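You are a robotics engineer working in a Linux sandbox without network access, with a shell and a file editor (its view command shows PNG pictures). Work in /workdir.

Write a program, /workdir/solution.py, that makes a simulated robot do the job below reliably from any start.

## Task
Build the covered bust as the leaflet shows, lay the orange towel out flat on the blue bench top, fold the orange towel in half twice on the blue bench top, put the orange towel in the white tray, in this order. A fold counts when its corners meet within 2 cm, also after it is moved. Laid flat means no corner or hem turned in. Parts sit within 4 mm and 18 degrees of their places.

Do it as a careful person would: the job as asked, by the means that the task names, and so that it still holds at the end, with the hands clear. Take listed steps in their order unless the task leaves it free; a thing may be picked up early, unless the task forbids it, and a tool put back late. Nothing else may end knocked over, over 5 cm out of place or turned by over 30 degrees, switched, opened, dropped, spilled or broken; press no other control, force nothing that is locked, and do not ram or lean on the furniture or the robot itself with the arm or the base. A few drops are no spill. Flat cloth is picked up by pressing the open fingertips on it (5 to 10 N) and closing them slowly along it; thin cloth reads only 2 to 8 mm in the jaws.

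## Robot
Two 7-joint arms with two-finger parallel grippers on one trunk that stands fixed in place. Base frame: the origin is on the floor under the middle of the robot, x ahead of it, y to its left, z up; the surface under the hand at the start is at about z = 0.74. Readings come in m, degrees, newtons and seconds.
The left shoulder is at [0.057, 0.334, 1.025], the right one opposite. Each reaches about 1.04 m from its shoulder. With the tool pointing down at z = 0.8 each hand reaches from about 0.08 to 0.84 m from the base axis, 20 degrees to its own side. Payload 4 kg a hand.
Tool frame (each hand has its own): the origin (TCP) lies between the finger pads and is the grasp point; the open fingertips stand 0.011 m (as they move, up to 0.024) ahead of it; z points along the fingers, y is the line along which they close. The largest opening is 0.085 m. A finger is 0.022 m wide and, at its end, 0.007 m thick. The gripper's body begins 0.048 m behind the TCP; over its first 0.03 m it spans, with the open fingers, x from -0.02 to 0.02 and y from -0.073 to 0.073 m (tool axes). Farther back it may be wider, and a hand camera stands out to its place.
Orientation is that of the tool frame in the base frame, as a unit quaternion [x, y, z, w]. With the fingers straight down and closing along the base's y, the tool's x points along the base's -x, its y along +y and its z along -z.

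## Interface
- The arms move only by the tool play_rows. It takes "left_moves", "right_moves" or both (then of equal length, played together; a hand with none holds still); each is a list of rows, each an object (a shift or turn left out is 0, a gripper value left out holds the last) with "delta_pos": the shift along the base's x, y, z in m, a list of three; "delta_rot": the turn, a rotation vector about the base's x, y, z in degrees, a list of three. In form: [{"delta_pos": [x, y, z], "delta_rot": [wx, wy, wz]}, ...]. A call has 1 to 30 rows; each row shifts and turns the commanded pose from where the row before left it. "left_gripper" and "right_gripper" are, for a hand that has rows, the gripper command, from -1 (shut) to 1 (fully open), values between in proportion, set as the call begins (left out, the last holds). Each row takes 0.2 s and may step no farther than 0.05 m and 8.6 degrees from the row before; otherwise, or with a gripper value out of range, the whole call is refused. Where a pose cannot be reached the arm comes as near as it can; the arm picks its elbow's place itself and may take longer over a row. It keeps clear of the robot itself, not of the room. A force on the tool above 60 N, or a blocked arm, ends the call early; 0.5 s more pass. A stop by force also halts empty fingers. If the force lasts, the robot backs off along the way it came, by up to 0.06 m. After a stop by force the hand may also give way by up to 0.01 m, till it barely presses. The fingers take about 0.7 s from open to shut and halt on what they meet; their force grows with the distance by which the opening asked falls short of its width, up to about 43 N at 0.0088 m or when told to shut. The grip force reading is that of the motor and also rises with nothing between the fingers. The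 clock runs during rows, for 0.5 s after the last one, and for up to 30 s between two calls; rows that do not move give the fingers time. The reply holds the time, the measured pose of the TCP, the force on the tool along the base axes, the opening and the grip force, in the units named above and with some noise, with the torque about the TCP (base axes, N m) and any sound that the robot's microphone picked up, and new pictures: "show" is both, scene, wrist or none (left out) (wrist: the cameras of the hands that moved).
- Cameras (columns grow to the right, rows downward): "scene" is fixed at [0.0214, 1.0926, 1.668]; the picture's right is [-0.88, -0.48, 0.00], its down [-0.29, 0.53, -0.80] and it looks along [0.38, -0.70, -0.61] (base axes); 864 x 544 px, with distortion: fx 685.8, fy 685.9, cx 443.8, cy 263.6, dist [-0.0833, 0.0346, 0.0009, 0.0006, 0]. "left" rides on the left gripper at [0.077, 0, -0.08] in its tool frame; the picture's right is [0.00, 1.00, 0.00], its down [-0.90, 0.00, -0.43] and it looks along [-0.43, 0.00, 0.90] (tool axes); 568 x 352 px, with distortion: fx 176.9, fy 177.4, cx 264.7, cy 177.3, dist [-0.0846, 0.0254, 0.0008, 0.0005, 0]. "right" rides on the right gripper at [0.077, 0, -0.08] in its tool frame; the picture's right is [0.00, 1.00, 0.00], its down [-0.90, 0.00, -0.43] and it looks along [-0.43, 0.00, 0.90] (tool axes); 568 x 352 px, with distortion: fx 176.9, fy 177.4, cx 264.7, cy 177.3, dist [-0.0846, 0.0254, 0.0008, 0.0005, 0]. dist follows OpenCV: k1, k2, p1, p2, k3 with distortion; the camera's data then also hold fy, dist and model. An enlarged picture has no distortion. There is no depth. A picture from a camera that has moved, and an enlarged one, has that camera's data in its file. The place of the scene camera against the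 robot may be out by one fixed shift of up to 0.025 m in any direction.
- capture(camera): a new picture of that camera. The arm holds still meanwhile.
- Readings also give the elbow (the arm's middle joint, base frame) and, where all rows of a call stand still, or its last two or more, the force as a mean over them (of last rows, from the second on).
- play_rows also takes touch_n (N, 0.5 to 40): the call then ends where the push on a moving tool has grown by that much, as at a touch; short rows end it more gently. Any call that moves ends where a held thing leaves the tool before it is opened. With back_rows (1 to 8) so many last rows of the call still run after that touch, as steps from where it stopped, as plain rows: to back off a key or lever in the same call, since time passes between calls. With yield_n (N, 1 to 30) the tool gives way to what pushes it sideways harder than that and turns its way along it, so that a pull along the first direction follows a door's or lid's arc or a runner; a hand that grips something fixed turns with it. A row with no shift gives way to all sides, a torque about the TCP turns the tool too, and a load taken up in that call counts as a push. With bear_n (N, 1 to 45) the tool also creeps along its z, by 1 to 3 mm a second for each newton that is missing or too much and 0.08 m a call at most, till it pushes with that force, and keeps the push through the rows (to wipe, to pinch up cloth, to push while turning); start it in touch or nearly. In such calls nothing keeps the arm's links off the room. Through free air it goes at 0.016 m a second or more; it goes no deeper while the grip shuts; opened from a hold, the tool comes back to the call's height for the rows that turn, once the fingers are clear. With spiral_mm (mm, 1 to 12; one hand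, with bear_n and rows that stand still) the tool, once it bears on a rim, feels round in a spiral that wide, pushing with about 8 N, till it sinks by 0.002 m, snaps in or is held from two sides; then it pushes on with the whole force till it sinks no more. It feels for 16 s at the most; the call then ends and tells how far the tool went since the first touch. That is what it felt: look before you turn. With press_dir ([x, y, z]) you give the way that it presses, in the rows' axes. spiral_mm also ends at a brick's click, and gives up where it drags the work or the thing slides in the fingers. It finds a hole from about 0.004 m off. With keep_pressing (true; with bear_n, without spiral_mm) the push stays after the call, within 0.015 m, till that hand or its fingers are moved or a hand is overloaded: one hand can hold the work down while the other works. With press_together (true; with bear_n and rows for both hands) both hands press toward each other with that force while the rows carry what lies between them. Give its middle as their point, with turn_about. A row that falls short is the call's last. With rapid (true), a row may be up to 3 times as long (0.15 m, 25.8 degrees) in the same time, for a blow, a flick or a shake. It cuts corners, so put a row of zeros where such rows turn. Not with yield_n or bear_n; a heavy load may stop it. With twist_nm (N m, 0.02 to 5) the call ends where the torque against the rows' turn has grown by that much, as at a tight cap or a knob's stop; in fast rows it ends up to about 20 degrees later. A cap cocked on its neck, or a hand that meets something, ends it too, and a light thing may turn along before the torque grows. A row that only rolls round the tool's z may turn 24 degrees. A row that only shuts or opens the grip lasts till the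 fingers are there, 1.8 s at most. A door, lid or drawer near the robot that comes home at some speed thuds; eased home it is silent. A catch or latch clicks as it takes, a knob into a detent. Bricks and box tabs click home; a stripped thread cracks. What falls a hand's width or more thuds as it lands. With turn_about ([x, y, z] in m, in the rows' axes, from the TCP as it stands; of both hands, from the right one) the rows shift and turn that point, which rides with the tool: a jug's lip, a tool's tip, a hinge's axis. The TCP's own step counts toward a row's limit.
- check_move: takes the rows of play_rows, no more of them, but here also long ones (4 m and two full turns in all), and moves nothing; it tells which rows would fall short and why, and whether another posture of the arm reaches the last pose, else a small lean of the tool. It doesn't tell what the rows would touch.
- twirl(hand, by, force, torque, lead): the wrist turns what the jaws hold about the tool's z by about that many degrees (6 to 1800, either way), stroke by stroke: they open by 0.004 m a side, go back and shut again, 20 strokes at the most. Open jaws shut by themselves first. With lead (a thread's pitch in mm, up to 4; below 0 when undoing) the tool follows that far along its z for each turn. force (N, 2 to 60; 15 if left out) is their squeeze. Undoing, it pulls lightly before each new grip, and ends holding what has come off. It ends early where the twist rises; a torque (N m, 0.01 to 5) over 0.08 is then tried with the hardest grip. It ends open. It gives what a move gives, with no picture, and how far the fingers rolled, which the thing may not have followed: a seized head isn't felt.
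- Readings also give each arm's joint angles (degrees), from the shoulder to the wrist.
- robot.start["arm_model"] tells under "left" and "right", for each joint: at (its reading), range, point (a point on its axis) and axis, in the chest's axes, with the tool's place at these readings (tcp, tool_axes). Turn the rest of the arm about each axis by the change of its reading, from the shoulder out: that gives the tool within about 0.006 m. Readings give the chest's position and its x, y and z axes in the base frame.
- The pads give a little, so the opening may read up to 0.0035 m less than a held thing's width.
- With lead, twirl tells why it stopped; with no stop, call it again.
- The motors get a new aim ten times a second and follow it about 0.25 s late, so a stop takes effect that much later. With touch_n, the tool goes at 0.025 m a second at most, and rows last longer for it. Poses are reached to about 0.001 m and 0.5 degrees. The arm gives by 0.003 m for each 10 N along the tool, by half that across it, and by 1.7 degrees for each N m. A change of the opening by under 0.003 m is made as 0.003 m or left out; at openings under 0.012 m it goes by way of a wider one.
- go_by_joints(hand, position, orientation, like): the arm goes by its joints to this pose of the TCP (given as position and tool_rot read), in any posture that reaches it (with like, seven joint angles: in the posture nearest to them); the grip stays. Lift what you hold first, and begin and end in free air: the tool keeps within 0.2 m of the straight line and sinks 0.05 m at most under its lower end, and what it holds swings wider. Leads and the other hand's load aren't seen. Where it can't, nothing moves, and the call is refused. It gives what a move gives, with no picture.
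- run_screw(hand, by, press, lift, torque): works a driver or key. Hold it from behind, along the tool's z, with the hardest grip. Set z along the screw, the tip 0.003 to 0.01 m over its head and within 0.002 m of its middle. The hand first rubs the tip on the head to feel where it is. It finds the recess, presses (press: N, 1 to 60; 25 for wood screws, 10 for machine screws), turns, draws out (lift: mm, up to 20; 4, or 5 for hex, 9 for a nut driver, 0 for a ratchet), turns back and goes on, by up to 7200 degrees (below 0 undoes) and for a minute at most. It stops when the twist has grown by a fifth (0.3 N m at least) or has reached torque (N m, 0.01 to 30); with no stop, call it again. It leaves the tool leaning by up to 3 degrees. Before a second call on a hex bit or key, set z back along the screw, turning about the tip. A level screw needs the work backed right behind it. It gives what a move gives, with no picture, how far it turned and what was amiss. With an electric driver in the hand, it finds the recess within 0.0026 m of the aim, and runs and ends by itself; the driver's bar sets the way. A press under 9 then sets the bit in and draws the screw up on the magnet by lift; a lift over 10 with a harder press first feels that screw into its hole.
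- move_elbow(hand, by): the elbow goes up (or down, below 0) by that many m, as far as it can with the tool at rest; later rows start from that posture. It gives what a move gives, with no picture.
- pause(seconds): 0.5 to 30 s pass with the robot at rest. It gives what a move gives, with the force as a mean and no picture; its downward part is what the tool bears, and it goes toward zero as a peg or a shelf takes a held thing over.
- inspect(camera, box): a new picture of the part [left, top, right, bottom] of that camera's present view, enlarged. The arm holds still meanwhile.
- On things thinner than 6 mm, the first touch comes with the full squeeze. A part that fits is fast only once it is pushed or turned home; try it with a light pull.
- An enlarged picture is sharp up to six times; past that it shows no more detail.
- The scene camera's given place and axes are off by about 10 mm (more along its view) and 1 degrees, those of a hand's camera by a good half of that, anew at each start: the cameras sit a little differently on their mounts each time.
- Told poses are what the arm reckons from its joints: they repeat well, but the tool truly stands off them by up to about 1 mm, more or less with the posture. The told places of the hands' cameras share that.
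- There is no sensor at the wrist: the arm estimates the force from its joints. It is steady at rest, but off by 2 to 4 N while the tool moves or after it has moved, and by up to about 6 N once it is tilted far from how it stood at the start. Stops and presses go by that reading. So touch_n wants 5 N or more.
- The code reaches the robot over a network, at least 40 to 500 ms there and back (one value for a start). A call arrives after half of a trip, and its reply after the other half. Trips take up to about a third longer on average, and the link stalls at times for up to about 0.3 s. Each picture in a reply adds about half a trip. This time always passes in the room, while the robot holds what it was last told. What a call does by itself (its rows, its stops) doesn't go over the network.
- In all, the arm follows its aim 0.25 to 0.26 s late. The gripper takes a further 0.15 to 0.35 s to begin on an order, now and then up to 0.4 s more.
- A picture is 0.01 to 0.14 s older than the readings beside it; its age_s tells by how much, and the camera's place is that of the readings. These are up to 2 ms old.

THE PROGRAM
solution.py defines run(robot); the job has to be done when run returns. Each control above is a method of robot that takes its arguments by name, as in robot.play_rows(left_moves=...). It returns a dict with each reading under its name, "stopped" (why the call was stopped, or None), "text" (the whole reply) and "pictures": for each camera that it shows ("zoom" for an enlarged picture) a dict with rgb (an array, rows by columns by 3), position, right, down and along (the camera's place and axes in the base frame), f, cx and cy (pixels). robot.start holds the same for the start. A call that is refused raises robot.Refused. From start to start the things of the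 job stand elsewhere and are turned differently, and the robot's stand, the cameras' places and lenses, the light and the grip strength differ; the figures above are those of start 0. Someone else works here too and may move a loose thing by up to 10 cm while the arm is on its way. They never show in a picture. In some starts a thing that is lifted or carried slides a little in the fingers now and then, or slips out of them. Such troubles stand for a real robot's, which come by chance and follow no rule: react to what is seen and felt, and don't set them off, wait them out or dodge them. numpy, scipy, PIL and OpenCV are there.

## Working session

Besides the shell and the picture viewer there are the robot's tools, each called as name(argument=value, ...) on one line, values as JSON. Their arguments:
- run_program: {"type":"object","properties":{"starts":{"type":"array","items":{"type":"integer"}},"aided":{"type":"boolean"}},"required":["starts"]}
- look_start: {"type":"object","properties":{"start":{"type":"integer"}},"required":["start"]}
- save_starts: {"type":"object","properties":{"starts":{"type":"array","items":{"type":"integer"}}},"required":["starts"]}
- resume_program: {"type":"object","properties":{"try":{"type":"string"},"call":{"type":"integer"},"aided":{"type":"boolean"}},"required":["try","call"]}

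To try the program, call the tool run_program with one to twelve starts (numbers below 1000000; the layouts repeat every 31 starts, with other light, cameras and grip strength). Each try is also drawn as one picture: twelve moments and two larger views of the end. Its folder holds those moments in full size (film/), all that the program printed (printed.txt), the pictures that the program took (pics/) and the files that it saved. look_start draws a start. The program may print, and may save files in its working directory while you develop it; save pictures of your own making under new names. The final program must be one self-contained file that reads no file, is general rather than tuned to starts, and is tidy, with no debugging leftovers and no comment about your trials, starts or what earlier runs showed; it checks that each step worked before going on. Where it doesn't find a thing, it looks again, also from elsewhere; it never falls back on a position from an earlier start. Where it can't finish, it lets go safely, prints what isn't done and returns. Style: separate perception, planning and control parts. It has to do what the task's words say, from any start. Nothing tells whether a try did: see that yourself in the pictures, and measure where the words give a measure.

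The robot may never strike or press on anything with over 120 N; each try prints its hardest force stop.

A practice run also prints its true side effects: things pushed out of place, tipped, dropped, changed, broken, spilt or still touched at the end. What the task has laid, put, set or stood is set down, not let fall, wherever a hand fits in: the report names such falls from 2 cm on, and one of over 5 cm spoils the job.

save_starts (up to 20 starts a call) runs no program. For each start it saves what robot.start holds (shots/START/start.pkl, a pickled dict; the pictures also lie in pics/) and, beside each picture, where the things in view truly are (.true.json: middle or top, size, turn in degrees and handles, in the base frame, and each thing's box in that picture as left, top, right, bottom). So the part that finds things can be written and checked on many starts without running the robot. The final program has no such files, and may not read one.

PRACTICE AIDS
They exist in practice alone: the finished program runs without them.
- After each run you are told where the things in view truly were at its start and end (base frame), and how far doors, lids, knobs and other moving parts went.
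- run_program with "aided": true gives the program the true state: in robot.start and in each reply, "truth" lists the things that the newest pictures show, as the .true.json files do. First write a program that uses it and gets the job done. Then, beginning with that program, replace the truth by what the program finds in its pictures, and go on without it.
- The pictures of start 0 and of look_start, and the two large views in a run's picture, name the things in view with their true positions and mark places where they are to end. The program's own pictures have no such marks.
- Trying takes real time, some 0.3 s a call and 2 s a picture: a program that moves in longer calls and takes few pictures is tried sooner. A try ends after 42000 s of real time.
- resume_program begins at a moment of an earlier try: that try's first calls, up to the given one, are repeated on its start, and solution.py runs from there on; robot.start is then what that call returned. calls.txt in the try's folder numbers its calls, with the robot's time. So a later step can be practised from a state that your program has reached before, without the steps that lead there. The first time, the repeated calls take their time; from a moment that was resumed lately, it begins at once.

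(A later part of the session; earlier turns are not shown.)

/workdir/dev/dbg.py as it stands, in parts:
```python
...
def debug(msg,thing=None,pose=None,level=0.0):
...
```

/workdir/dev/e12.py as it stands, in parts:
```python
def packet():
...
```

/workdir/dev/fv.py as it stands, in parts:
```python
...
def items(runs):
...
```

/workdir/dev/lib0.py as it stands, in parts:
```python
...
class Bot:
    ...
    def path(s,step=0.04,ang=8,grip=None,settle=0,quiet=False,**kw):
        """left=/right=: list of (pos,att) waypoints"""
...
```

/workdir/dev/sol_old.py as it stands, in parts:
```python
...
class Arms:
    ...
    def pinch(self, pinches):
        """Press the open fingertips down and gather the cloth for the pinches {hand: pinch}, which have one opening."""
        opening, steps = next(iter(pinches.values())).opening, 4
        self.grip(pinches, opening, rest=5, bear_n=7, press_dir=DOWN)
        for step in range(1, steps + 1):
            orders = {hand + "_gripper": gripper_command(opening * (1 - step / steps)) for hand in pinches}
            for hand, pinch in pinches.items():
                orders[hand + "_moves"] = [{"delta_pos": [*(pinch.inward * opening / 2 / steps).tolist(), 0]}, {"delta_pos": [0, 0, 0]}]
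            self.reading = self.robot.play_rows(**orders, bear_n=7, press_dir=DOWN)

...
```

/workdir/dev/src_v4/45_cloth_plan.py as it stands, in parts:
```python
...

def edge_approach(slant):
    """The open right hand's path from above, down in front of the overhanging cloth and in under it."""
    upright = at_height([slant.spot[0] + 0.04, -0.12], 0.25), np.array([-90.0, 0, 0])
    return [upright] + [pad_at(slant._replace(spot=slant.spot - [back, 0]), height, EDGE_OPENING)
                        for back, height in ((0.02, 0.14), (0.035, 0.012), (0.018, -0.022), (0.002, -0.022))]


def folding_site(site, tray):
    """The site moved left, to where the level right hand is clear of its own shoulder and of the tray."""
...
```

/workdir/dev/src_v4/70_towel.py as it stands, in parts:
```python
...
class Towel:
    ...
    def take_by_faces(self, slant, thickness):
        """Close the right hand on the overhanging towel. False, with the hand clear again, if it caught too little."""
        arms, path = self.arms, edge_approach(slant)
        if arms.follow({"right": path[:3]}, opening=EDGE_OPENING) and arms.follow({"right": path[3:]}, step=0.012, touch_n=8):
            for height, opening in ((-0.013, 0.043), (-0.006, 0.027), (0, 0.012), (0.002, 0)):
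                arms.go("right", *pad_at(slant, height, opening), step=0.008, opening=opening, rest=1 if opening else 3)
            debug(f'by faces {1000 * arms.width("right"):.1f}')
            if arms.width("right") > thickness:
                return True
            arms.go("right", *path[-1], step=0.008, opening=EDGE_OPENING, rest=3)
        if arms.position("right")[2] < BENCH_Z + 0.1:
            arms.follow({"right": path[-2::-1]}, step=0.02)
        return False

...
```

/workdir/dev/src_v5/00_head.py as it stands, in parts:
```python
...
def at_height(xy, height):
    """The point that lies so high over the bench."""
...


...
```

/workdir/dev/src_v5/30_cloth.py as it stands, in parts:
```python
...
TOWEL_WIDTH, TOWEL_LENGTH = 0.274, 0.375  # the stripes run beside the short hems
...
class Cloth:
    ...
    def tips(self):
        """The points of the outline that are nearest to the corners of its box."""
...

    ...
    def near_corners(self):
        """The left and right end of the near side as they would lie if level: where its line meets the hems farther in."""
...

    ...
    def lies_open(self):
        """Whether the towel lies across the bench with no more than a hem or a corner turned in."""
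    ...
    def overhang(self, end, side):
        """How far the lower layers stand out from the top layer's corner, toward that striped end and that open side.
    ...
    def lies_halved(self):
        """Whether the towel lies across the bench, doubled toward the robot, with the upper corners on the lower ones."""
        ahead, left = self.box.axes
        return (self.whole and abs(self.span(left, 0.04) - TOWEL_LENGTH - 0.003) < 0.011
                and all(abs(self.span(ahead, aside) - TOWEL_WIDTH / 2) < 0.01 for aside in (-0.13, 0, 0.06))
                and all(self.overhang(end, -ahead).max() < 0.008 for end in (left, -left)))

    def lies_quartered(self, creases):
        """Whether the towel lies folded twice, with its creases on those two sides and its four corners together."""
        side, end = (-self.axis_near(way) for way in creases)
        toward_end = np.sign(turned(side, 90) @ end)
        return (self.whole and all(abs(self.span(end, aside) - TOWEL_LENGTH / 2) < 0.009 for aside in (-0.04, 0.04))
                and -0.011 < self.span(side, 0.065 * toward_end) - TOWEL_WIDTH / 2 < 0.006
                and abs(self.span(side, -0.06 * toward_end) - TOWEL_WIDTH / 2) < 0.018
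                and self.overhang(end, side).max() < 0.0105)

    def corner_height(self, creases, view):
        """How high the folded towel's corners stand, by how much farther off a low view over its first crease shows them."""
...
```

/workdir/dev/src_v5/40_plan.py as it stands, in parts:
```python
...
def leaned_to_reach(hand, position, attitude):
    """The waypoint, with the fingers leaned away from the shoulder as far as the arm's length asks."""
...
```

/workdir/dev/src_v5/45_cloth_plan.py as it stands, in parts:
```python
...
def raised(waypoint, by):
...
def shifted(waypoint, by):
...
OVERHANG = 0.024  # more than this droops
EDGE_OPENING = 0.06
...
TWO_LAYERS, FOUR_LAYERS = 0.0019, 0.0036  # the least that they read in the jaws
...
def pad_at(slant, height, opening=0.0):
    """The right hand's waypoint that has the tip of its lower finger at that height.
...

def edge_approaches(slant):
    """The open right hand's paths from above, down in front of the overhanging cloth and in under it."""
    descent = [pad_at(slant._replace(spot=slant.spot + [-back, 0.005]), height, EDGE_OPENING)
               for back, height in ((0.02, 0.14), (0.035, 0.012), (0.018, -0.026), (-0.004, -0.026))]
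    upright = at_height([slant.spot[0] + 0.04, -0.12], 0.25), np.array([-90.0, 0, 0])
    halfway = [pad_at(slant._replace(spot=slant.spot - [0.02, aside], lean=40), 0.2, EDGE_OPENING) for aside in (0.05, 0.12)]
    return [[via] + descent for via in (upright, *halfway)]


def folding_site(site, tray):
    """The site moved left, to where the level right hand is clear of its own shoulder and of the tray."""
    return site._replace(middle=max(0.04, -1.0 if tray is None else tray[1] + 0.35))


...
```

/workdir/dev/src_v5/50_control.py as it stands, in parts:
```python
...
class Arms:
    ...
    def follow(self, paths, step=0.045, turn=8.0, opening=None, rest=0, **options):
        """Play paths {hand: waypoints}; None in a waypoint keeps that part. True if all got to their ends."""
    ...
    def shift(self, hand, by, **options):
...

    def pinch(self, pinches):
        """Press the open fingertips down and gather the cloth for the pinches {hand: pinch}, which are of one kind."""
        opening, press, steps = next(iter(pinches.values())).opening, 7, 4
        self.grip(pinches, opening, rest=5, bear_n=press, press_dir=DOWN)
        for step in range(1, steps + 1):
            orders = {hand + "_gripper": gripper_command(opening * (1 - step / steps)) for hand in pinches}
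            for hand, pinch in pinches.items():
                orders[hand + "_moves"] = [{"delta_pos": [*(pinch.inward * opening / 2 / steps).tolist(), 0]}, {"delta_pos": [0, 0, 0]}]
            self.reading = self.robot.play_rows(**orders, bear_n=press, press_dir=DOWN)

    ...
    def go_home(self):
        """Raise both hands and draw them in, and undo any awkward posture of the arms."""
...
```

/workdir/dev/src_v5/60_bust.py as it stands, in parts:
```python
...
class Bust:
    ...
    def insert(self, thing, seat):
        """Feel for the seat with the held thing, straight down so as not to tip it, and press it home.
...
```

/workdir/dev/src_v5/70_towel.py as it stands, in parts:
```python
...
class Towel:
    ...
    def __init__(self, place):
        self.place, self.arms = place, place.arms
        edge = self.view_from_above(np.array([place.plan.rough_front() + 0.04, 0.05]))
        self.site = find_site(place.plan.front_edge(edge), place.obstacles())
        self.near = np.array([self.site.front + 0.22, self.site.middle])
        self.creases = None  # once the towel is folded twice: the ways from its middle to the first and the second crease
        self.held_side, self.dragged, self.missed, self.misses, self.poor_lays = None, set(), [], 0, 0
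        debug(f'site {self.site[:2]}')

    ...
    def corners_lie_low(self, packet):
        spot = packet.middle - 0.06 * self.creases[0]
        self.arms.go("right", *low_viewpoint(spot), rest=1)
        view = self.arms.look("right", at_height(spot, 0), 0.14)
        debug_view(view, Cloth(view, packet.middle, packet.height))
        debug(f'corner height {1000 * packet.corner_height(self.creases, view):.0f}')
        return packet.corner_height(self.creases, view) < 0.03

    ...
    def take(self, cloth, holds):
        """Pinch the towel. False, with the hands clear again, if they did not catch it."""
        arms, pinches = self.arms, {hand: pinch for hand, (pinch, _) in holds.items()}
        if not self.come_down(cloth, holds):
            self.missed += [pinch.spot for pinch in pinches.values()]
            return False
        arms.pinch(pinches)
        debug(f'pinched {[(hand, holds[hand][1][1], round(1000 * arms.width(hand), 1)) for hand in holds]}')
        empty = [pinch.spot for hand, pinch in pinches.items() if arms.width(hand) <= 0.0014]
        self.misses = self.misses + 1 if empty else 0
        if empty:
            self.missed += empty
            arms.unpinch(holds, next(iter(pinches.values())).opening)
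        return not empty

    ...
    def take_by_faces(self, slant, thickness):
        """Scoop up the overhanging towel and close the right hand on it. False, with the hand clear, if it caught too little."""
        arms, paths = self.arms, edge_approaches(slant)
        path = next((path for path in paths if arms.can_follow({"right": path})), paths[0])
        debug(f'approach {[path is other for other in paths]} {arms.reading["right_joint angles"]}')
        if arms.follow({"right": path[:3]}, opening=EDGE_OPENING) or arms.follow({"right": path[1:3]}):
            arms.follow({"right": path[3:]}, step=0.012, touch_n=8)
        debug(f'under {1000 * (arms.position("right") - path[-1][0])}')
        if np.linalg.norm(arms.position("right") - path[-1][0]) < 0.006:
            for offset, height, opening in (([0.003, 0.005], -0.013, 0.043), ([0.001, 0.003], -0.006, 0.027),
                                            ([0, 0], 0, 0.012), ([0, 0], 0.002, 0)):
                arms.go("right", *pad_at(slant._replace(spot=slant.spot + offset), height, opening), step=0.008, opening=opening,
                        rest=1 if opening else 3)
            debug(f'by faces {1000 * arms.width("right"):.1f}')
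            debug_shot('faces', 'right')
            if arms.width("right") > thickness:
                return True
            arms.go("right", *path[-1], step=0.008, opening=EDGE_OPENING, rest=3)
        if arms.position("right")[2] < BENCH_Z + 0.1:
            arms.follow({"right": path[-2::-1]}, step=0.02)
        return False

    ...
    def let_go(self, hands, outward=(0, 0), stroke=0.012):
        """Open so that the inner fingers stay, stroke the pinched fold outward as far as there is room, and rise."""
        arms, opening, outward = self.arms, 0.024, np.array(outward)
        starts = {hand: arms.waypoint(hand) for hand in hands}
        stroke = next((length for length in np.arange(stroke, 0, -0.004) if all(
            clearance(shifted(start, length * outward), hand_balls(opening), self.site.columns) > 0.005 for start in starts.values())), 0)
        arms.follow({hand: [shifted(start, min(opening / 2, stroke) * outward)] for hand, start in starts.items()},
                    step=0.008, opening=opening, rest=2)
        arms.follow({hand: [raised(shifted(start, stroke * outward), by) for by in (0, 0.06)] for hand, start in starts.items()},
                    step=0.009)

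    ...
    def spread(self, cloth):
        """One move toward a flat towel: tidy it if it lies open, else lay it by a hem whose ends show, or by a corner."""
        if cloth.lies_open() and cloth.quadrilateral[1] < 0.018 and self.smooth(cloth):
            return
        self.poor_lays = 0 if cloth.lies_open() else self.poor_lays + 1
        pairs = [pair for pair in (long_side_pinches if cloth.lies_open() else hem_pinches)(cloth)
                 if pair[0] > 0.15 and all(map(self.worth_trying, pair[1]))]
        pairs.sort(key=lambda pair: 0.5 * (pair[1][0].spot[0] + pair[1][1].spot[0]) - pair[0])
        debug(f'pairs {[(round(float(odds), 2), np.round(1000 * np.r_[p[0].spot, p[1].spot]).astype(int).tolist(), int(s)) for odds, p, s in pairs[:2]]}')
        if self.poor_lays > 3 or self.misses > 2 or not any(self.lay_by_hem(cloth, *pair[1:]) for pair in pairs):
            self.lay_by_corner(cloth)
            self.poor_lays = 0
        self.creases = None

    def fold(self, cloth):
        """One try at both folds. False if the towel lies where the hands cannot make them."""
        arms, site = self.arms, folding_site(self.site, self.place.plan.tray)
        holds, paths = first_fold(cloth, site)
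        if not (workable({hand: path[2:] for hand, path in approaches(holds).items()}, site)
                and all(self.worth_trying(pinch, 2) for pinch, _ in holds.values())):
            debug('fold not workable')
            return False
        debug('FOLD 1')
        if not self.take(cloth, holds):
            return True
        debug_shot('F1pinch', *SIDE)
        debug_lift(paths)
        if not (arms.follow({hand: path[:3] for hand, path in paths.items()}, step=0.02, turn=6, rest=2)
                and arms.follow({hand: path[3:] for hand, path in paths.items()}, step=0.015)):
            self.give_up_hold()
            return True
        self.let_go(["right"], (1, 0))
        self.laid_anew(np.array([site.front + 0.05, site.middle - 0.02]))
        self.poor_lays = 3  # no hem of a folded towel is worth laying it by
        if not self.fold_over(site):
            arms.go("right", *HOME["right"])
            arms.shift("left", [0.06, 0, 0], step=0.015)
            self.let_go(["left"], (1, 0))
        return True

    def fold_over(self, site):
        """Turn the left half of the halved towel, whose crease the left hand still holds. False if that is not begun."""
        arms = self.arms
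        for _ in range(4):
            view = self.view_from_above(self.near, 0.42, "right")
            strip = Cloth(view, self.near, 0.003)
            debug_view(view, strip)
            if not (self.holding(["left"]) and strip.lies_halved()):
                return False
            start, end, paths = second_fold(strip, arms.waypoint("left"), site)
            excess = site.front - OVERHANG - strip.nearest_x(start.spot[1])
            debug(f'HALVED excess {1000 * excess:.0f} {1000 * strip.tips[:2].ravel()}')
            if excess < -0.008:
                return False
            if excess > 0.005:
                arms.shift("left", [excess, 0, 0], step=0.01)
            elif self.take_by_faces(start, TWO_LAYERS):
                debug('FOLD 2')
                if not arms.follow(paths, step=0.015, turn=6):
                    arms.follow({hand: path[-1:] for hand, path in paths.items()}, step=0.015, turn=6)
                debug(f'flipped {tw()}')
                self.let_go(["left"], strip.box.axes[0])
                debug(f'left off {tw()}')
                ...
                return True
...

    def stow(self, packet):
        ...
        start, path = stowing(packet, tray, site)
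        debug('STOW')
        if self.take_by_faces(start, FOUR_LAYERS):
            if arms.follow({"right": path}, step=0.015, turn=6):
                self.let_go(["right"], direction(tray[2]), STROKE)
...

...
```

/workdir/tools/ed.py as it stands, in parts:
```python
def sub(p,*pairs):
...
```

```bash
cd /workdir; cat src/60_bust.py src/55_work.py
```

```text
# ======================================================================================
# Job: the bust
# ======================================================================================


class Bust:
    """Builds the bust on its stand with the left hand and covers it."""

    hand = "left"
    order = (*PARTS, COVER)

    def __init__(self, place):
        self.place, self.arms, self.poses = place, place.arms, place.poses
        self.nose_seen = False

    def build(self):
        built = self.place.built
        for _ in range(24):
            goal = self.check_stand()
            if len(built) == len(self.order):
                return
            self.add(self.order[len(built)], goal)
        raise Trouble(f"the {self.order[min(len(built), 3)].name} could not be put in its place")

    def sight(self, thing):
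        """Look at the thing from above, and more widely if it is not at its last place. Returns the view, or None."""
        near = {STAND: 0.1, COVER: 0.14}.get(thing, 0.06)
        for radius in (near, near + 0.12, near) if self.poses[thing] is not None else ():
            view = self.place.view_of(self.hand, self.poses[thing], radius, 0.36 if thing is COVER else 0.3)
            others = [pose for other, pose in self.poses.items()
                      if other in PARTS and other not in (thing, *self.place.built) and pose is not None]
            pose = find([view], thing, taken=others)
            debug('sight', thing, pose)
            if pose is not None:
                moved = np.linalg.norm(pose[:2] - self.poses[thing][:2])
                self.poses[thing] = pose if thing is not STAND else np.r_[pose[:2], self.poses[thing][2]]
                if moved < 0.03:
                    return view
            elif radius > near:
                break
        return None

    def locate(self, thing):
        """Find the thing wherever it is, and stand it up if it has fallen over. Returns a view of it."""
        view = self.sight(thing)
        for _ in range(5):
            if view is None:
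                self.place.survey(SURVEY[1:4])
                view = self.sight(thing)
            if view is None and thing in PARTS:
                self.poses[thing] = None
                self.stand_up(thing)
                view = self.sight(thing)
        if view is None:
            raise Trouble(f"the {thing.name} was not found upright")
        return view

    def covered(self):
        """Whether the cover shows on the stand."""
        view = self.place.view_of(self.hand, self.poses[STAND], 0.14, 0.4)
        debug('cover check', COVER, find([view], COVER, 0.014), 0.014)
        return not gone(view, COVER, *seat_pose(COVER, self.poses[STAND]))

    def check_stand(self):
        """Look at the stand and at what was last put on it. Returns the pose that the next thing is to have."""
        built = self.place.built
        if COVER in built:
            if self.covered():
                return None
            built.remove(COVER)
        view = self.locate(STAND)
        nose = nose_heading(view, self.poses[STAND])
        if nose is not None and not (self.nose_seen and abs(wrap(nose - self.poses[STAND][2])) < 3):
            self.poses[STAND][2], self.nose_seen = nose, True
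        debug(f'nose {nose}')
        if not self.nose_seen:
            raise Trouble("the lettering of the stand was not found")
        while built and not self.shows_seated(view, built[-1]):
            view = self.place.view_of(self.hand, self.poses[STAND], 0.07, 0.25, (-0.04, 0))
            if not self.shows_seated(view, built[-1]):
                self.poses[built.pop()] = None
        thing = self.order[len(built)]
        goal, level = seat_pose(thing, self.poses[STAND])
        peg = None if thing is COVER else find_peg(view, goal, level + HOLDS[thing].peg)
        debug(f'peg {None if peg is None else 1000 * (peg - goal[:2])}')
        return goal if peg is None else np.r_[peg, goal[2]]

    def shows_seated(self, view, part):
        pose, level = seat_pose(part, self.poses[STAND])
        inside = silhouette(view, part, pose, level, 0.003)
        share = (mask_of(view, part)[::3, ::3] & inside).sum() / max(inside.sum(), 1)
        debug(f'seated {part.name} {share:.2f}')
        return share > 0.7

    def add(self, thing, goal):
        """One try at taking the thing and setting it in its place."""
        arms, hand, place, hold = self.arms, self.hand, self.place, HOLDS[thing]
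        rise, level = 0.16 if thing is COVER else hold.peg + 0.03, hold.seat[1]
        self.locate(thing)
        grasp, goal, gap = choose_grasp(hand, thing, self.poses[thing], goal, level, rise, place.obstacles(thing, *place.built))
        debug(f'grasp {grasp} gap {gap:.3f}')
        if gap < 0.004:
            self.make_room(thing)
            return
        position, attitude = hand_on(hand, thing, grasp, goal, level) if self.pick(thing, grasp) else (None, None)
        if position is None:
            return
        if (self.carry(thing, (position + rise * UP, attitude))
                and not gone(arms.look(hand, at_height(self.poses[STAND], 0.02), 0.09), STAND, self.poses[STAND])
                and self.insert(thing, position)):
            self.let_go(thing)
            debug('released', thing, goal, level)
            place.built.append(thing)
        elif self.holds(thing):
            if np.linalg.norm((arms.position(hand) - position)[:2]) < 0.02:
                arms.go(hand, np.r_[arms.position(hand)[:2], position[2] + rise], step=0.01)
            self.put_down(thing, grasp, self.poses[thing])
        else:
            debug('LOST')
            arms.go(hand, at_height(arms.position(hand), max(0.24, arms.position(hand)[2] - BENCH_Z)), opening=FULL_OPENING)

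    def holds(self, thing):
        return abs(self.arms.width(self.hand) - HOLDS[thing].width) < 0.006

    def pick(self, thing, grasp):
        """Close the hand on the upright thing. False if it is not where it was seen."""
        arms, hand, hold = self.arms, self.hand, HOLDS[thing]
        position, attitude = hand_on(hand, thing, grasp, self.poses[thing])
        above = (0.04 if thing is COVER else thing.height + 0.045 - hold.point[2]) * UP
        if not self.place.travel(hand, (position + above, attitude), opening=hold.opening):
            arms.go_home()
            return False
        if gone(arms.look(hand, position, 0.06), thing, self.poses[thing]):
            debug('gone')
            return False
        if arms.follow({hand: [(position + 0.6 * above, attitude), (position, attitude)]}, step=0.01, touch_n=10):
            arms.grip([hand], hold.width + 0.003, rest=2)
            arms.grip([hand], 0, rest=3)
            debug('gripped')
            if self.holds(thing):
                return True
        self.let_go(thing)
        return False

    def carry(self, thing, goal):
        arms, hand, balls = self.arms, self.hand, thing.solid.balls
        turn = Rotation.from_euler("z", self.poses[thing][2], degrees=True)
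        load = np.c_[(arms.rotation(hand).inv() * turn).apply(balls[:, :3] - HOLDS[thing].point), balls[:, 3] + 0.002]
        arrived = self.place.travel(hand, goal, thing, load, step=0.025, turn=6)
        debug(f'carried {arrived}')
        return arrived and self.holds(thing)

    def insert(self, thing, seat):
        """Feel for the seat with the held thing, straight down so as not to tip it, and press it home.

        The thing may have slid in the fingers, so a stop well below another one also counts as the seat.
        """
        arms, hand, depth = self.arms, self.hand, HOLDS[thing].peg
        if not arms.go(hand, seat + (depth + 0.025) * UP, step=0.005, touch_n=8):
            arms.shift(hand, 0.02 * UP)
            return False
        stops, offsets = [], list(turned(probe_offsets(), arms.yaw[hand]))
        while offsets and self.holds(thing):
            spot = seat[:2] + offsets.pop(0)
            highest = max([height for height, _ in stops], default=depth)
            arms.go(hand, np.r_[spot, arms.position(hand)[2]], rest=1)
            arms.go(hand, np.r_[spot, seat[2] - 0.001], step=0.002, touch_n=7)
            debug(f'probe {(spot - seat[:2]) * 1000} {1000 * (arms.position(hand) - seat)}')
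            for force, sunk in ((15, 0.001), (22, 0.003)) if thing in PARTS else ():
                if arms.position(hand)[2] < seat[2] + highest - sunk:
                    arms.grip([hand], 0, rest=6, bear_n=force, press_dir=DOWN)
                    debug(f'pressed {1000 * (arms.position(hand) - seat)}')
            height = arms.position(hand)[2] - seat[2]
            if height < max(0.5 * depth, highest - 0.7 * depth):
                return height > -0.012 and self.holds(thing)
            stops.append((height, spot - seat[:2]))
            lowest, offset = min(stops, key=lambda stop: stop[0])
            if lowest < height - 0.7 * depth and len(stops) < 30:
                offsets.insert(0, offset)
            arms.go(hand, np.r_[spot, seat[2] + height + depth + 0.003], step=0.01)
        return False

    def let_go(self, thing):
        self.arms.grip([self.hand], HOLDS[thing].opening, rest=4)
        self.arms.shift(self.hand, 0.06 * UP, step=0.02)

    def put_down(self, thing, grasp, pose):
        """Stand the held thing on the bench."""
        position, attitude = hand_on(self.hand, thing, grasp, pose)
        self.carry(thing, (position + 0.04 * UP, attitude))
        self.arms.go(self.hand, position - 0.004 * UP, attitude, step=0.003, touch_n=7)
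        self.let_go(thing)
        self.poses[thing] = pose

    def make_room(self, thing):
        """Move away the loose thing that stands nearest to this one, or else this one itself."""
        place = self.place
        loose = [other for other in self.order if other not in place.built and self.poses[other] is not None]
        loose.sort(key=lambda other: (other is thing, np.linalg.norm(self.poses[other][:2] - self.poses[thing][:2])))
        for other in loose:
            self.locate(other)
            pose, columns = self.poses[other], place.obstacles(other)
            spot = free_spots(place.plan, place.obstacles())[0]
            grasp, goal, gap = choose_grasp(self.hand, other, pose, np.r_[spot, pose[2]], 0.0, 0.03, columns)
            if gap > 0.002 and self.pick(other, grasp):
                self.put_down(other, grasp, goal)
                return

    def stand_up(self, part):
        """One try at finding a fallen part and standing it up."""
        arms, hand, place = self.arms, self.hand, self.place
        for spot in sorted(place.plan.patches(part.material), key=lambda spot: np.linalg.norm(spot - [0.5, 0.25]))[:4]:
            if not reachable(hand, *leaned_to_reach(hand, at_height(spot, 0.1), np.array([120.0, 0, 0]))):
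                continue
            views = [place.view_of(hand, spot, 0.07, 0.24, 0.13 * direction(angle)) for angle in (90, 180, 270)]
            fallen = find_fallen(views + [place.view_of(hand, spot, 0.07)], part, spot)
            debug(f'fallen {spot * 1000} {None if fallen is None else (fallen[0].apply(UP) * 100, fallen[1] * 1000)}', part, np.r_[spot, 0])
            if fallen is None:
                continue
            columns = place.obstacles(part)
            free = free_spots(place.plan, columns)[0]
            moves = righting_moves(hand, part, *fallen, free, columns)
            for taking, setting, width in islice(moves, 25):
                back = [end[0] - 0.06 * tool_rotation(end[1]).apply(UP) for end in (taking, setting)]
                high = [(at_height(end[0], 0.14), end[1]) for end in (taking, setting)]
                if arms.can_follow({hand: [high[0], taking, *high, setting]}):
                    break
            else:
                continue
            debug(f'righting {taking} {setting} {width}')
            if not (place.travel(hand, (back[0], taking[1]), opening=width + 0.018) or arms.go(hand, back[0], taking[1])):
                return
            arms.go(hand, *taking, step=0.008, touch_n=10)
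            arms.grip([hand], width + 0.003, rest=2)
            arms.grip([hand], 0, rest=3)
            debug('righting grip')
            if arms.width(hand) > width / 2:
                arms.shift(hand, 0.06 * UP, step=0.02)
                load = np.array([[0, 0, 0.01, 0.06]])
                if place.travel(hand, (setting[0] + 0.025 * UP, setting[1]), part, load, step=0.025, turn=6):
                    arms.go(hand, setting[0] - 0.004 * UP, step=0.004, touch_n=6)
            debug(f'righting set {1000 * (arms.position(hand) - setting[0])}')
            arms.grip([hand], min(width + 0.03, FULL_OPENING), rest=4)
            arms.shift(hand, -0.07 * arms.rotation(hand).apply(UP), step=0.015)
            self.poses[part] = np.r_[free, 0]
            return


# ======================================================================================
# Job: knowing the bench and getting about it
# ======================================================================================

# yaw, lean forward, lean outward, and the spots that the left and the right camera look at
SURVEY = [(30, 0, 0, (0.58, 0.12), (0.58, -0.33)), (95, 12, 0, (0.60, 0.30), (0.60, -0.22)),
          (170, 20, 0, (0.60, 0.45), (0.60, -0.08)), (240, 10, 0, (0.58, 0.30), (0.58, -0.22)),
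          (180, 15, 0, (0.58, 0.10), (0.58, -0.38)), (100, 12, 10, (0.62, 0.48), (0.58, -0.12))]


class Workplace:
    """What is known of the things on the bench, and the hands' ways round them."""

    def __init__(self, arms):
        self.arms = arms
        self.plan = None
        self.poses = dict.fromkeys((STAND, *PARTS, COVER))
        self.built = []

    def survey(self, stations=SURVEY):
        """Look the bench over with both hands. The first look also calibrates their cameras."""
        arms, pictures = self.arms, {hand: [] for hand in SIDE}
        arms.go_home()
        for yaw, forward, outward, *spots in stations:
            arms.follow({hand: [viewpoint(at_height(spot, 0), [side * yaw, forward, side * outward], 0.38, 12)]
                         for (hand, side), spot in zip(SIDE.items(), spots)}, rest=1)
            for hand in SIDE:
                pictures[hand].append([view.picture for view in arms.look_around(hand)])
        arms.follow({hand: [HOME[hand]] for hand in SIDE})
        if self.plan is None:
            for hand in SIDE:
                arms.mount[hand] = fit_mount(pictures[hand])
                arms.bench_tone[hand] = find_bench_tone(sum(pictures[hand], []))
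        views = [View(picture, arms.mount[hand], arms.bench_tone[hand])
                 for hand in SIDE for picture in sum(pictures[hand], [])]
        self.plan = BenchPlan(views)
        for thing, old in self.poses.items():
            if thing is STAND and old is not None:
                found = find(views, thing)
                old[:2] = old[:2] if found is None else found[:2]
            elif thing not in self.built:
                self.poses[thing] = find(views, thing)
                debug('surveyed', thing, self.poses[thing])

    def obstacles(self, *but):
        columns = [self.plan.columns()]
        for thing, pose in self.poses.items():
            if thing in self.built and thing not in but:
                columns.append(columns_of(thing, *seat_pose(thing, self.poses[STAND])))
            elif thing not in but and pose is not None:
                columns.append(columns_of(thing, pose))
        return np.vstack(columns)

    def travel(self, hand, goal, held=None, load=np.zeros((0, 4)), **options):
        """Go to the waypoint over whatever stands in between, feeling the way down where room is scarce.

        The load is balls in the tool frame.
        """
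        balls = np.vstack([hand_balls(max(self.arms.width(hand), options.get("opening", 0))), load])
        columns = self.obstacles(held)
        path = route(hand, self.arms.waypoint(hand), goal, balls, columns)
        if len(load) or min(clearance(waypoint, balls, columns) for waypoint in between(*path[-2:])) > 0.02:
            return self.arms.follow({hand: path}, rest=1, **options)
        if not self.arms.follow({hand: path[:-1]}, **options):
            return False
        if not self.arms.go(hand, *goal, rest=1, touch_n=12):
            debug(f'travel short {goal} {self.arms.waypoint(hand)} {self.arms.reading[hand + "_joint angles"]}')
            self.arms.go(hand, *path[-2], step=0.02)
            return False
        return True

    def view_of(self, hand, spot, radius, height=0.3, aside=(0, 0)):
        """A view of the spot from that height and that far aside, or from as near there as the hand gets."""
        target = at_height(spot, 0.02)
        for extra in (0, 0.05, 0.1):
            goal = best_viewpoint(hand, target, np.r_[aside, height + extra], self.arms.yaw[hand], self.obstacles())
            if goal is not None:
                self.travel(hand, goal, opening=FULL_OPENING)
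                break
        return self.arms.look(hand, target, radius)
```

```bash
cd /workdir; cat src/40_plan.py src/00_head.py
```

```text
# ======================================================================================
# Planning: reach, clearance, viewpoints and routes
# ======================================================================================
# A waypoint is (position, attitude). Obstacles are upright columns, rows of [x, y, radius, top].

SHOULDER = {"left": np.array([0.058, 0.334, 1.025]), "right": np.array([0.058, -0.334, 1.025])}
UPPER_ARM, FOREARM, WRIST_TO_TOOL = 0.421, 0.314, 0.3095
FINGERTIP = 0.022
MAST = np.array([-0.08, 0.0])  # it stands on the trunk, between the arms


def unwound(hand, position, attitude):
    """The same attitude, with its yaw taken from the one turn that the wrist can roll through."""
    middle = heading(position - SHOULDER[hand]) + SIDE[hand] * 170
    return np.r_[middle + wrap(attitude[0] - middle), attitude[1:]]


def shoulder_to_wrist(hand, position, attitude):
    return position - tool_rotation(attitude).apply(UP) * WRIST_TO_TOOL - SHOULDER[hand]


def reachable(hand, position, attitude):
    """Whether the waypoint suits the arm's length and the wrist's bend and roll, with the elbow up."""
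    along, wrist = tool_rotation(attitude).apply(UP), shoulder_to_wrist(hand, position, attitude)
    span, outward = np.linalg.norm(wrist), unit(wrist)
    if not 0.27 < span < 0.728:
        return False
    ahead = (span ** 2 + FOREARM ** 2 - UPPER_ARM ** 2) / (2 * span * FOREARM)
    forearm = ahead * outward - np.sqrt(1 - ahead ** 2) * unit(UP - outward[2] * outward)
    roll = SIDE[hand] * (attitude[0] - heading(position - SHOULDER[hand]))
    return forearm @ along > -0.36 and 15 < roll < 310


def leaned_to_reach(hand, position, attitude):
    """The waypoint, with the fingers leaned away from the shoulder as far as the arm's length asks."""
    outward = np.r_[0, unit((position - SHOULDER[hand])[:2])]
    leans = [attitude + lean * outward for lean in range(0, 60, 3)]
    return position, next((lean for lean in leans if reachable(hand, position, lean)), attitude)


def hand_balls(opening):
    """The hand, as balls [x, y, z, radius] in the tool frame."""
    half = opening / 2
    side = np.array([[0, half + 0.002, 0.008, 0.012], [0, half + 0.005, -0.015, 0.012],
                     [0, half + 0.018, -0.035, 0.018], *([x, 0.052 + 0.1 * opening, -0.061, 0.018] for x in (-0.009, 0.009)),
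                     [0.082, 0.008, -0.09, 0.026], [0.055, 0.02, -0.165, 0.03]])
    trunk = [[0, 0, -0.085, 0.04], [0, 0, -0.13, 0.045], [0, 0, -0.18, 0.048], [0, 0, -0.24, 0.05], [0, 0, -0.31, 0.055]]
    return np.vstack([side, side * [1, -1, 1, 1], trunk])


def columns_of(thing, pose, level=0.0):
    """Columns that enclose a thing."""
    balls = thing.solid.balls
    centres = placed(balls[:, :3], pose, level)
    if thing is HEAD:
        return np.c_[centres[:, :2], balls[:, 3], centres[:, 2] + balls[:, 3]]
    if thing is NECK:
        return np.c_[placed([[-0.002, 0, 0], [0.014, 0, 0]], pose)[:, :2], [0.02, 0.019], BENCH_Z + level + np.array([0.048, 0.064])]
    body = [*pose[:2], np.linalg.norm(balls[:, :2], axis=1).max() + 0.002, centres[:, 2].max()]
    return np.array([body, [*pose[:2], 0.014 if thing is COVER else 0.004, body[3] + 0.022]])


def clearance(waypoint, balls, columns):
    """The least gap between the obstacles and these balls of the tool frame."""
    centres = waypoint[0] + tool_rotation(waypoint[1]).apply(balls[:, :3])
    beside = np.linalg.norm(centres[:, None, :2] - columns[:, :2], axis=2) - columns[:, 2]
    above = centres[:, None, 2] - columns[:, 3]
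    return (np.hypot(np.maximum(beside, 0), np.maximum(above, 0)) - balls[:, 3:]).min(initial=1.0)


def route(hand, start, goal, balls, columns):
    """Waypoints up, across and down to the goal, at the least height that clears the obstacles."""
    shares = np.linspace(0, 1, 2 + int(np.linalg.norm((goal[0] - start[0])[:2]) / 0.02 + abs(goal[1] - start[1])[0] / 15))
    needed = min(0.015, *(clearance(end, balls, columns) - 0.002 for end in (start, goal)))
    for height in np.arange(max(start[0][2], goal[0][2]), 1.15, 0.015):
        path = [leaned_to_reach(hand, np.r_[(start[0] + share * (goal[0] - start[0]))[:2], height],
                                start[1] + share * (goal[1] - start[1])) for share in shares]
        if min(clearance(waypoint, balls, columns) for waypoint in path) >= needed:
            break
    return [path[0], path[len(path) // 2], path[-1], goal]


def between(start, end, count=8):
    return list(zip(np.linspace(start[0], end[0], count), np.linspace(start[1], end[1], count)))


def viewpoint(target, attitude, distance, lean=0.0):
    """The waypoint from which the hand's camera sees the target at that distance, so far off the tool's axis."""
    sight = np.array([-np.sin(np.radians(lean)), 0, np.cos(np.radians(lean))])
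    attitude = np.r_[attitude, 0.0, 0.0][:3]
    return target - tool_rotation(attitude).apply(CAMERA_PLACE + sight * distance), attitude


def best_viewpoint(hand, target, offset, near_yaw, columns):
    """A waypoint that puts the camera about at that offset from the target, with a clear sight of it."""
    options = []
    for yaw in SIDE[hand] * np.arange(30, 300, 15):
        for lean, back in product(range(0, 50, 10), (0, 0.04, 0.08, 0.14, 0.2)):
            outward = unit((target - SHOULDER[hand])[:2])
            attitude = np.r_[yaw, lean * outward]
            camera = target + offset - np.r_[back * outward, 0]
            x, y, z = tool_rotation(attitude).inv().apply(target - camera)
            askew = max(abs(np.degrees(np.arctan2(-x, z)) - 10) - 12, 0) + max(abs(np.degrees(np.arctan2(y, z))) - 15, 0)
            options.append((abs(yaw - near_yaw) / 10 + lean / 5 + 2 * askew + 400 * back,
                            camera - tool_rotation(attitude).apply(CAMERA_PLACE), attitude))
    for _, position, attitude in sorted(options, key=lambda option: option[0]):
        if reachable(hand, position, attitude) and clearance((position, attitude), hand_balls(0.085), columns) > 0.015:
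            return position, attitude
    return None


# ======================================================================================
# Planning: grasps of the bust's parts and the cover
# ======================================================================================

STAND_PEG = -0.0218
# point: of the tool, in the thing's frame; seat: where the thing's origin ends, along the stand's nose and up;
# peg: the height of the peg or step that it goes over
Hold = namedtuple("Hold", "point width opening turns seat peg")
HOLDS = {
    PLINTH: Hold([0, 0, 0.026], 0.046, 0.066, range(0, 360, 90), (STAND_PEG, 0.020), 0.014),
    NECK: Hold([0.0062, 0, 0.034], 0.0372, 0.058, (0, 180), (STAND_PEG, 0.042), 0.020),
    HEAD: Hold([0.005, 0, 0.030], 0.040, 0.060, (0, 180), (STAND_PEG + 0.0137, 0.090), 0.016),
    COVER: Hold([0, 0, 0.174], 0.027, 0.060, range(0, 360, 15), (0, 0.014), 0.006),
}


def seat_pose(thing, stand):
    along, level = HOLDS[thing].seat
    return np.r_[stand[:2] + along * direction(stand[2]), stand[2]], level


def hand_on(hand, thing, grasp, pose, level=0.0):
    """The waypoint of a hand that has that grasp (an attitude in the thing's frame) of a thing at that pose."""
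    position = placed(HOLDS[thing].point, pose, level)
    return position, unwound(hand, position, np.r_[grasp[0] + pose[2], turned(grasp[1:], pose[2])])


def choose_grasp(hand, thing, pose, goal, level, rise, columns):
    """The grasp with which the hand is best clear and within reach where it takes the thing and where it sets it.

    Returns the grasp, the goal with the yaw that suits it, and the gap that is left.
    """
    balls, best = hand_balls(HOLDS[thing].opening), (-np.inf, None, None, -1.0)
    goal_yaws = {360: [0], 90: [0, 90, 180, 270], 0: range(0, 360, 30)}[thing.period]
    for turn, pitch, roll in product(HOLDS[thing].turns, (0, 12, -12, 24, -24), (0, 6, -6) if thing.period else (0,)):
        grasp = np.r_[turn, turned([pitch, roll], turn)]
        taking = hand_on(hand, thing, grasp, pose)
        if not reachable(hand, taking[0] + 0.03 * UP, taking[1]):
            continue
        gap_taking = clearance(taking, balls, columns)
        for extra in goal_yaws:
            setting = hand_on(hand, thing, grasp, goal + [0, 0, extra], level)
            if reachable(hand, setting[0] + rise * UP, setting[1]):
                gap = min(gap_taking, clearance(setting, balls, columns))
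                score = 1000 * min(gap, 0.02) - abs(pitch) / 6 - abs(roll) - abs(setting[1][0] - taking[1][0]) / 100
                if score > best[0]:
                    best = score, grasp, goal + [0, 0, extra], gap
    return best[1:]


def probe_offsets():
    """Offsets (along and across the fingers' width) at which to feel for a peg, the likeliest first."""
    offsets = 0.0022 * np.array([(i + j / 2, 0.866 * j) for i in range(-5, 6) for j in range(-3, 4)])
    odds = np.linalg.norm(offsets / [0.007, 0.005], axis=1)
    return offsets[np.argsort(odds)][:np.sum(odds < 1)]


def free_spots(plan, columns):
    """Spots in front of the left arm with room round them, the roomiest first."""
    spots = np.array(list(product(np.arange(0.4, 0.68, 0.03), np.arange(0.0, 0.62, 0.03))))
    gaps = (np.linalg.norm(spots[:, None] - columns[:, :2], axis=2) - columns[:, 2]).min(axis=1, initial=1.0)
    return spots[np.argsort(-np.minimum(gaps, plan.room(spots) + 0.03))]


def grasps_of_fallen(points):
    """Firm grasps (waypoint, width, flaw) with level jaws of a thing with these points on its surface."""
    middle, grasps = points.mean(axis=0), []
    pads = np.array(list(product(np.arange(-0.04, 0.041, 0.005), np.arange(-0.05, 0.03, 0.005))))
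    for yaw, pitch in product(range(0, 180, 10), range(-60, 61, 12)):
        attitude = np.r_[yaw, pitch * direction(yaw)]
        tool = tool_rotation(attitude)
        local = tool.inv().apply(points - middle)
        beside, ahead = (local[:, ::2] - pads[:, None]).transpose(2, 0, 1)
        outside = np.maximum(np.abs(beside) - 0.011, ahead - FINGERTIP)
        for pad, edge, depth in zip(pads, outside, ahead):
            firm, loose = local[edge < -0.002], local[edge < 0.003]
            if len(firm) < 12 or depth.min() < -0.04:
                continue
            touches = [np.average(firm, axis=0, weights=np.exp(side * firm[:, 1] / 0.0007)) for side in (1, -1)]
            width = np.ptp(firm[:, 1])
            slope, skew = np.ptp(loose[:, 1]) - width, np.linalg.norm((touches[0] - touches[1])[::2])
            if 0.006 < width < 0.064 and slope < 0.004 and skew < 0.002 + 0.2 * width:
                centre = np.mean(touches, axis=0)
                position = middle + tool.apply([pad[0], centre[1], pad[1]])
                flaw = 2 * slope + skew + 0.15 * np.linalg.norm(centre)
                grasps += [((position, attitude + [turn, 0, 0]), width, flaw) for turn in (0, 180)]
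    return sorted(grasps, key=lambda grasp: grasp[2])


def over_bench(waypoint, opening):
    """Whether fingertips, knuckles and camera stay above the bench."""
    tips = [[x, side * (opening / 2 + 0.007), FINGERTIP + 0.002, 0.001] for x in (-0.011, 0.011) for side in (1, -1)]
    balls = np.vstack([tips, hand_balls(opening) + [0, 0, 0, 0.002]])
    balls = balls[(balls[:, 2] > FINGERTIP) | (balls[:, 2] < -0.02)]
    return (waypoint[0][2] + tool_rotation(waypoint[1]).apply(balls[:, :3])[:, 2] - balls[:, 3]).min() > BENCH_Z


def righting_moves(hand, thing, rotation, shift, spot, columns):
    """Moves (taking, setting, width) that stand a fallen part up on the spot, or else lay it there the handy way round."""
    def handy(waypoint, opening):
        return (over_bench(waypoint, opening) and reachable(hand, waypoint[0] + 0.06 * UP, waypoint[1])
                and np.linalg.norm(waypoint[1][1:]) < 65 and clearance(waypoint, hand_balls(opening), columns) > 0.004)

    surface = thing.solid.surface()
    grasps = [((position, unwound(hand, position, attitude)), width)
              for (position, attitude), width, _ in grasps_of_fallen(rotation.apply(surface) + shift)]
    grasps = [(taking, width) for taking, width in grasps if handy(taking, width + 0.018)]
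    turn = heading(SHOULDER[hand][:2] - spot) - heading(rotation.apply(UP))
    upright = [(Rotation.from_euler("z", yaw, degrees=True), BENCH_Z) for yaw in range(0, 360, 30)]
    lying = [(Rotation.from_euler("z", turn, degrees=True) * rotation, BENCH_Z - rotation.apply(surface)[:, 2].min())]
    for goals in (upright, lying):
        for taking, width in grasps:
            settings = []
            for goal, height in goals:
                change = goal * rotation.inv()
                position = change.apply(taking[0] - shift) + np.r_[spot, height]
                attitude = unwound(hand, position, tool_attitude(change * tool_rotation(taking[1]), 0))
                if np.linalg.norm(attitude[1:]) > 65:
                    break
                if handy((position, attitude), width + 0.018):
                    settings.append((position, attitude))
            if settings:
                yield taking, min(settings, key=lambda end: np.linalg.norm((end[1] - taking[1]) * [0.3, 1, 1])), width


"""Build the covered dog bust, spread and fold the orange towel, and put it in the white tray.

The file has four parts:
  perception  turns the hand cameras' pictures into places and shapes,
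  planning    chooses grasps and paths from those,
  control     moves the arms and reads them,
  job         runs the steps in their order and checks each of them.
Lengths are in metres and angles in degrees, in the robot's base frame.
"""
from collections import namedtuple
from functools import cached_property
from itertools import combinations, islice, product

import cv2
import numpy as np
from scipy.ndimage import maximum_filter1d
from scipy.optimize import least_squares
from scipy.spatial import ConvexHull, cKDTree
from scipy.spatial.transform import Rotation

BENCH_Z = 0.74
SIDE = {"left": 1, "right": -1}
UP = np.array([0.0, 0.0, 1.0])


class Trouble(Exception):
    """A step that cannot be finished."""


def wrap(angle, period=360.0):
    return (angle + period / 2) % period - period / 2


def heading(vector):
    return float(np.degrees(np.arctan2(vector[1], vector[0])))


def direction(angle):
    return np.array([np.cos(np.radians(angle)), np.sin(np.radians(angle))])


def turned(points, angle):
    """Points (x, y or x, y, z) turned about the vertical."""
    points = np.array(points, float)
    c, s = direction(angle)
    points[..., :2] = points[..., :2] @ np.array([[c, s], [-s, c]])
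    return points


def unit(vector):
    return vector / max(np.linalg.norm(vector), 1e-9)


def at_height(xy, height):
    """The point that lies so high over the bench."""
    return np.array([xy[0], xy[1], BENCH_Z + height])


def tool_rotation(attitude):
    """Attitude is (yaw, lean to x, lean to y); all zero has the fingers down, closing along y."""
    yaw, lean_x, lean_y = attitude
    return (Rotation.from_rotvec([lean_y, -lean_x, 0], degrees=True)
            * Rotation.from_euler("z", yaw, degrees=True) * Rotation.from_quat([0, 1, 0, 0]))


def tool_attitude(rotation, near_yaw):
    x, y, z = rotation.apply(UP)
    lean = np.degrees(np.arctan2(np.hypot(x, y), -z)) * unit(np.array([x, y]))
    yaw = heading((Rotation.from_rotvec([-lean[1], lean[0], 0], degrees=True) * rotation).apply([-1, 0, 0]))
    return np.array([near_yaw + wrap(yaw - near_yaw), *lean])
```

```bash
cd /workdir; cat tools/ed.py; cat > /tmp/e1.py <<'EOF'
import sys; sys.path.insert(0,'tools')
from ed import sub
sub('src/45_cloth_plan.py',
 (('def edge_approaches(slant):','def folding_site'), '''def edge_approach(slant):
    """The open right hand's path from above, down in front of the overhanging cloth and in under it."""
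    upright = at_height([slant.spot[0] + 0.04, -0.12], 0.25), np.array([-90.0, 0, 0])
    return [upright] + [pad_at(slant._replace(spot=slant.spot + [-back, 0.005]), height, EDGE_OPENING)
                        for back, height in ((0.02, 0.14), (0.035, 0.012), (0.018, -0.026), (-0.004, -0.026))]


'''))
sub('src/70_towel.py',
 (('        arms, paths = self.arms, edge_approaches(slant)','            arms.follow({"right": path[3:]}'), '''        arms, path = self.arms, edge_approach(slant)
        if arms.follow({"right": path[:3]}, opening=EDGE_OPENING):
'''),
 ('self.held_side, self.dragged, self.missed, self.misses, self.poor_lays = None, set(), [], 0, 0',
  'self.held_side, self.dragged, self.missed, self.misses = None, set(), [], 0\n        self.lays = []  # for each lay since the last one by a corner: whether it left the towel open'),
 ('return packet.corner_height(self.creases, view) < 0.03','return packet.corner_height(self.creases, view) < 0.01'),
 ('arms.pinch(pinches)','arms.pinch(pinches, min(8 + self.misses, 10))'),
 ('''        arms.follow({hand: [raised(shifted(start, stroke * outward), by) for by in (0, 0.06)] for hand, start in starts.items()},
                    step=0.009)''','''        arms.follow({hand: [leaned_to_reach(hand, *raised(shifted(start, stroke * outward), by)) for by in (0, 0.06)]
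                     for hand, start in starts.items()}, step=0.009)'''),
 ('        self.poor_lays = 0 if cloth.lies_open() else self.poor_lays + 1\n','        self.lays.append(cloth.lies_open())\n        stuck = self.lays[-4:] == 4 * self.lays[-1:] or self.misses > 2\n'),
 ('if self.poor_lays > 3 or self.misses > 2 or not any(','if stuck or not any('),
 ('            self.poor_lays = 0\n','            self.lays = []\n'),
 ('        self.poor_lays = 3  # no hem of a folded towel is worth laying it by\n','        self.lays = 3 * [False]  # no hem of a folded towel is worth laying it by\n'),
 ("        debug('FOLD 1')\n","        debug('FOLD 1')\n        arms.go_home()\n"),
 ("        debug('STOW')\n","        debug('STOW')\n        arms.go_home()\n"),
 (('            excess = site.front - OVERHANG - strip.nearest_x','            elif self.take_by_faces(start, TWO_LAYERS)'), '''            overhang = site.front - strip.near_corners()[0, 0]
            debug(f'HALVED overhang {1000 * overhang:.0f} {1000 * strip.tips[:2].ravel()}')
            if overhang < 0.018:
                return False
            if overhang > 0.035:
                arms.shift("left", [overhang - 0.03, 0, 0], step=0.01)
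'''),
)
sub('src/50_control.py',
 ('def pinch(self, pinches):','def pinch(self, pinches, press):'),
 ('opening, press, steps = next(iter(pinches.values())).opening, 7, 4','opening, steps = next(iter(pinches.values())).opening, 4'))
sub('src/30_cloth.py',
 ('self.overhang(end, -ahead).max() < 0.008','self.overhang(end, -ahead).max() < 0.0115'),
 ('- TOWEL_WIDTH / 2 < 0.006','- TOWEL_WIDTH / 2 < 0.009'),
 ('self.overhang(end, side).max() < 0.0105','self.overhang(end, side).max() < 0.0115'))
EOF
python3 /tmp/e1.py; diff -r dev/src_v5 src
```

```text
def sub(p,*pairs):
    p='/workdir/'+p;s=open(p).read()
    for a,b in pairs:
        if isinstance(a,tuple): i=s.index(a[0]);j=s.index(a[1],i) if a[1] else len(s);s=s[:i]+b+s[j:]
        else:
            assert a in s,a
            s=s.replace(a,b)
    open(p,'w').write(s)
diff -r dev/src_v5/30_cloth.py src/30_cloth.py
164c164
<                 and all(self.overhang(end, -ahead).max() < 0.008 for end in (left, -left)))
---
>                 and all(self.overhang(end, -ahead).max() < 0.0115 for end in (left, -left)))
171c171
<                 and -0.011 < self.span(side, 0.065 * toward_end) - TOWEL_WIDTH / 2 < 0.006
---
>                 and -0.011 < self.span(side, 0.065 * toward_end) - TOWEL_WIDTH / 2 < 0.009
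173c173
<                 and self.overhang(end, side).max() < 0.0105)
---
>                 and self.overhang(end, side).max() < 0.0115)
diff -r dev/src_v5/45_cloth_plan.py src/45_cloth_plan.py
294,297c294,295
< def edge_approaches(slant):
<     """The open right hand's paths from above, down in front of the overhanging cloth and in under it."""
<     descent = [pad_at(slant._replace(spot=slant.spot + [-back, 0.005]), height, EDGE_OPENING)
<                for back, height in ((0.02, 0.14), (0.035, 0.012), (0.018, -0.026), (-0.004, -0.026))]
---
> def edge_approach(slant):
>     """The open right hand's path from above, down in front of the overhanging cloth and in under it."""
299,300c297,298
<     halfway = [pad_at(slant._replace(spot=slant.spot - [0.02, aside], lean=40), 0.2, EDGE_OPENING) for aside in (0.05, 0.12)]
<     return [[via] + descent for via in (upright, *halfway)]
---
>     return [upright] + [pad_at(slant._replace(spot=slant.spot + [-back, 0.005]), height, EDGE_OPENING)
>                         for back, height in ((0.02, 0.14), (0.035, 0.012), (0.018, -0.026), (-0.004, -0.026))]
diff -r dev/src_v5/50_control.py src/50_control.py
99c99
<     def pinch(self, pinches):
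---
>     def pinch(self, pinches, press):
101c101
<         opening, press, steps = next(iter(pinches.values())).opening, 7, 4
---
>         opening, steps = next(iter(pinches.values())).opening, 4
diff -r dev/src_v5/70_towel.py src/70_towel.py
17c17,18
<         self.held_side, self.dragged, self.missed, self.misses, self.poor_lays = None, set(), [], 0, 0
---
>         self.held_side, self.dragged, self.missed, self.misses = None, set(), [], 0
>         self.lays = []  # for each lay since the last one by a corner: whether it left the towel open
77c78
<         return packet.corner_height(self.creases, view) < 0.03
---
>         return packet.corner_height(self.creases, view) < 0.01
102c103
<         arms.pinch(pinches)
---
>         arms.pinch(pinches, min(8 + self.misses, 10))
117,120c118,119
<         arms, paths = self.arms, edge_approaches(slant)
<         path = next((path for path in paths if arms.can_follow({"right": path})), paths[0])
<         debug(f'approach {[path is other for other in paths]} {arms.reading["right_joint angles"]}')
<         if arms.follow({"right": path[:3]}, opening=EDGE_OPENING) or arms.follow({"right": path[1:3]}):
---
>         arms, path = self.arms, edge_approach(slant)
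>         if arms.follow({"right": path[:3]}, opening=EDGE_OPENING):
152,153c151,152
<         arms.follow({hand: [raised(shifted(start, stroke * outward), by) for by in (0, 0.06)] for hand, start in starts.items()},
<                     step=0.009)
---
>         arms.follow({hand: [leaned_to_reach(hand, *raised(shifted(start, stroke * outward), by)) for by in (0, 0.06)]
>                      for hand, start in starts.items()}, step=0.009)
245c244,245
<         self.poor_lays = 0 if cloth.lies_open() else self.poor_lays + 1
---
>         self.lays.append(cloth.lies_open())
>         stuck = self.lays[-4:] == 4 * self.lays[-1:] or self.misses > 2
250c250
<         if self.poor_lays > 3 or self.misses > 2 or not any(self.lay_by_hem(cloth, *pair[1:]) for pair in pairs):
---
>         if stuck or not any(self.lay_by_hem(cloth, *pair[1:]) for pair in pairs):
252c252
<             self.poor_lays = 0
---
>             self.lays = []
263a264
>         arms.go_home()
274c275
<         self.poor_lays = 3  # no hem of a folded towel is worth laying it by
---
>         self.lays = 3 * [False]  # no hem of a folded towel is worth laying it by
291,293c292,294
<             excess = site.front - OVERHANG - strip.nearest_x(start.spot[1])
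<             debug(f'HALVED excess {1000 * excess:.0f} {1000 * strip.tips[:2].ravel()}')
<             if excess < -0.008:
---
>             overhang = site.front - strip.near_corners()[0, 0]
>             debug(f'HALVED overhang {1000 * overhang:.0f} {1000 * strip.tips[:2].ravel()}')
>             if overhang < 0.018:
295,296c296,297
<             if excess > 0.005:
<                 arms.shift("left", [excess, 0, 0], step=0.01)
---
>             if overhang > 0.035:
>                 arms.shift("left", [overhang - 0.03, 0, 0], step=0.01)
329a331
>         arms.go_home()
```

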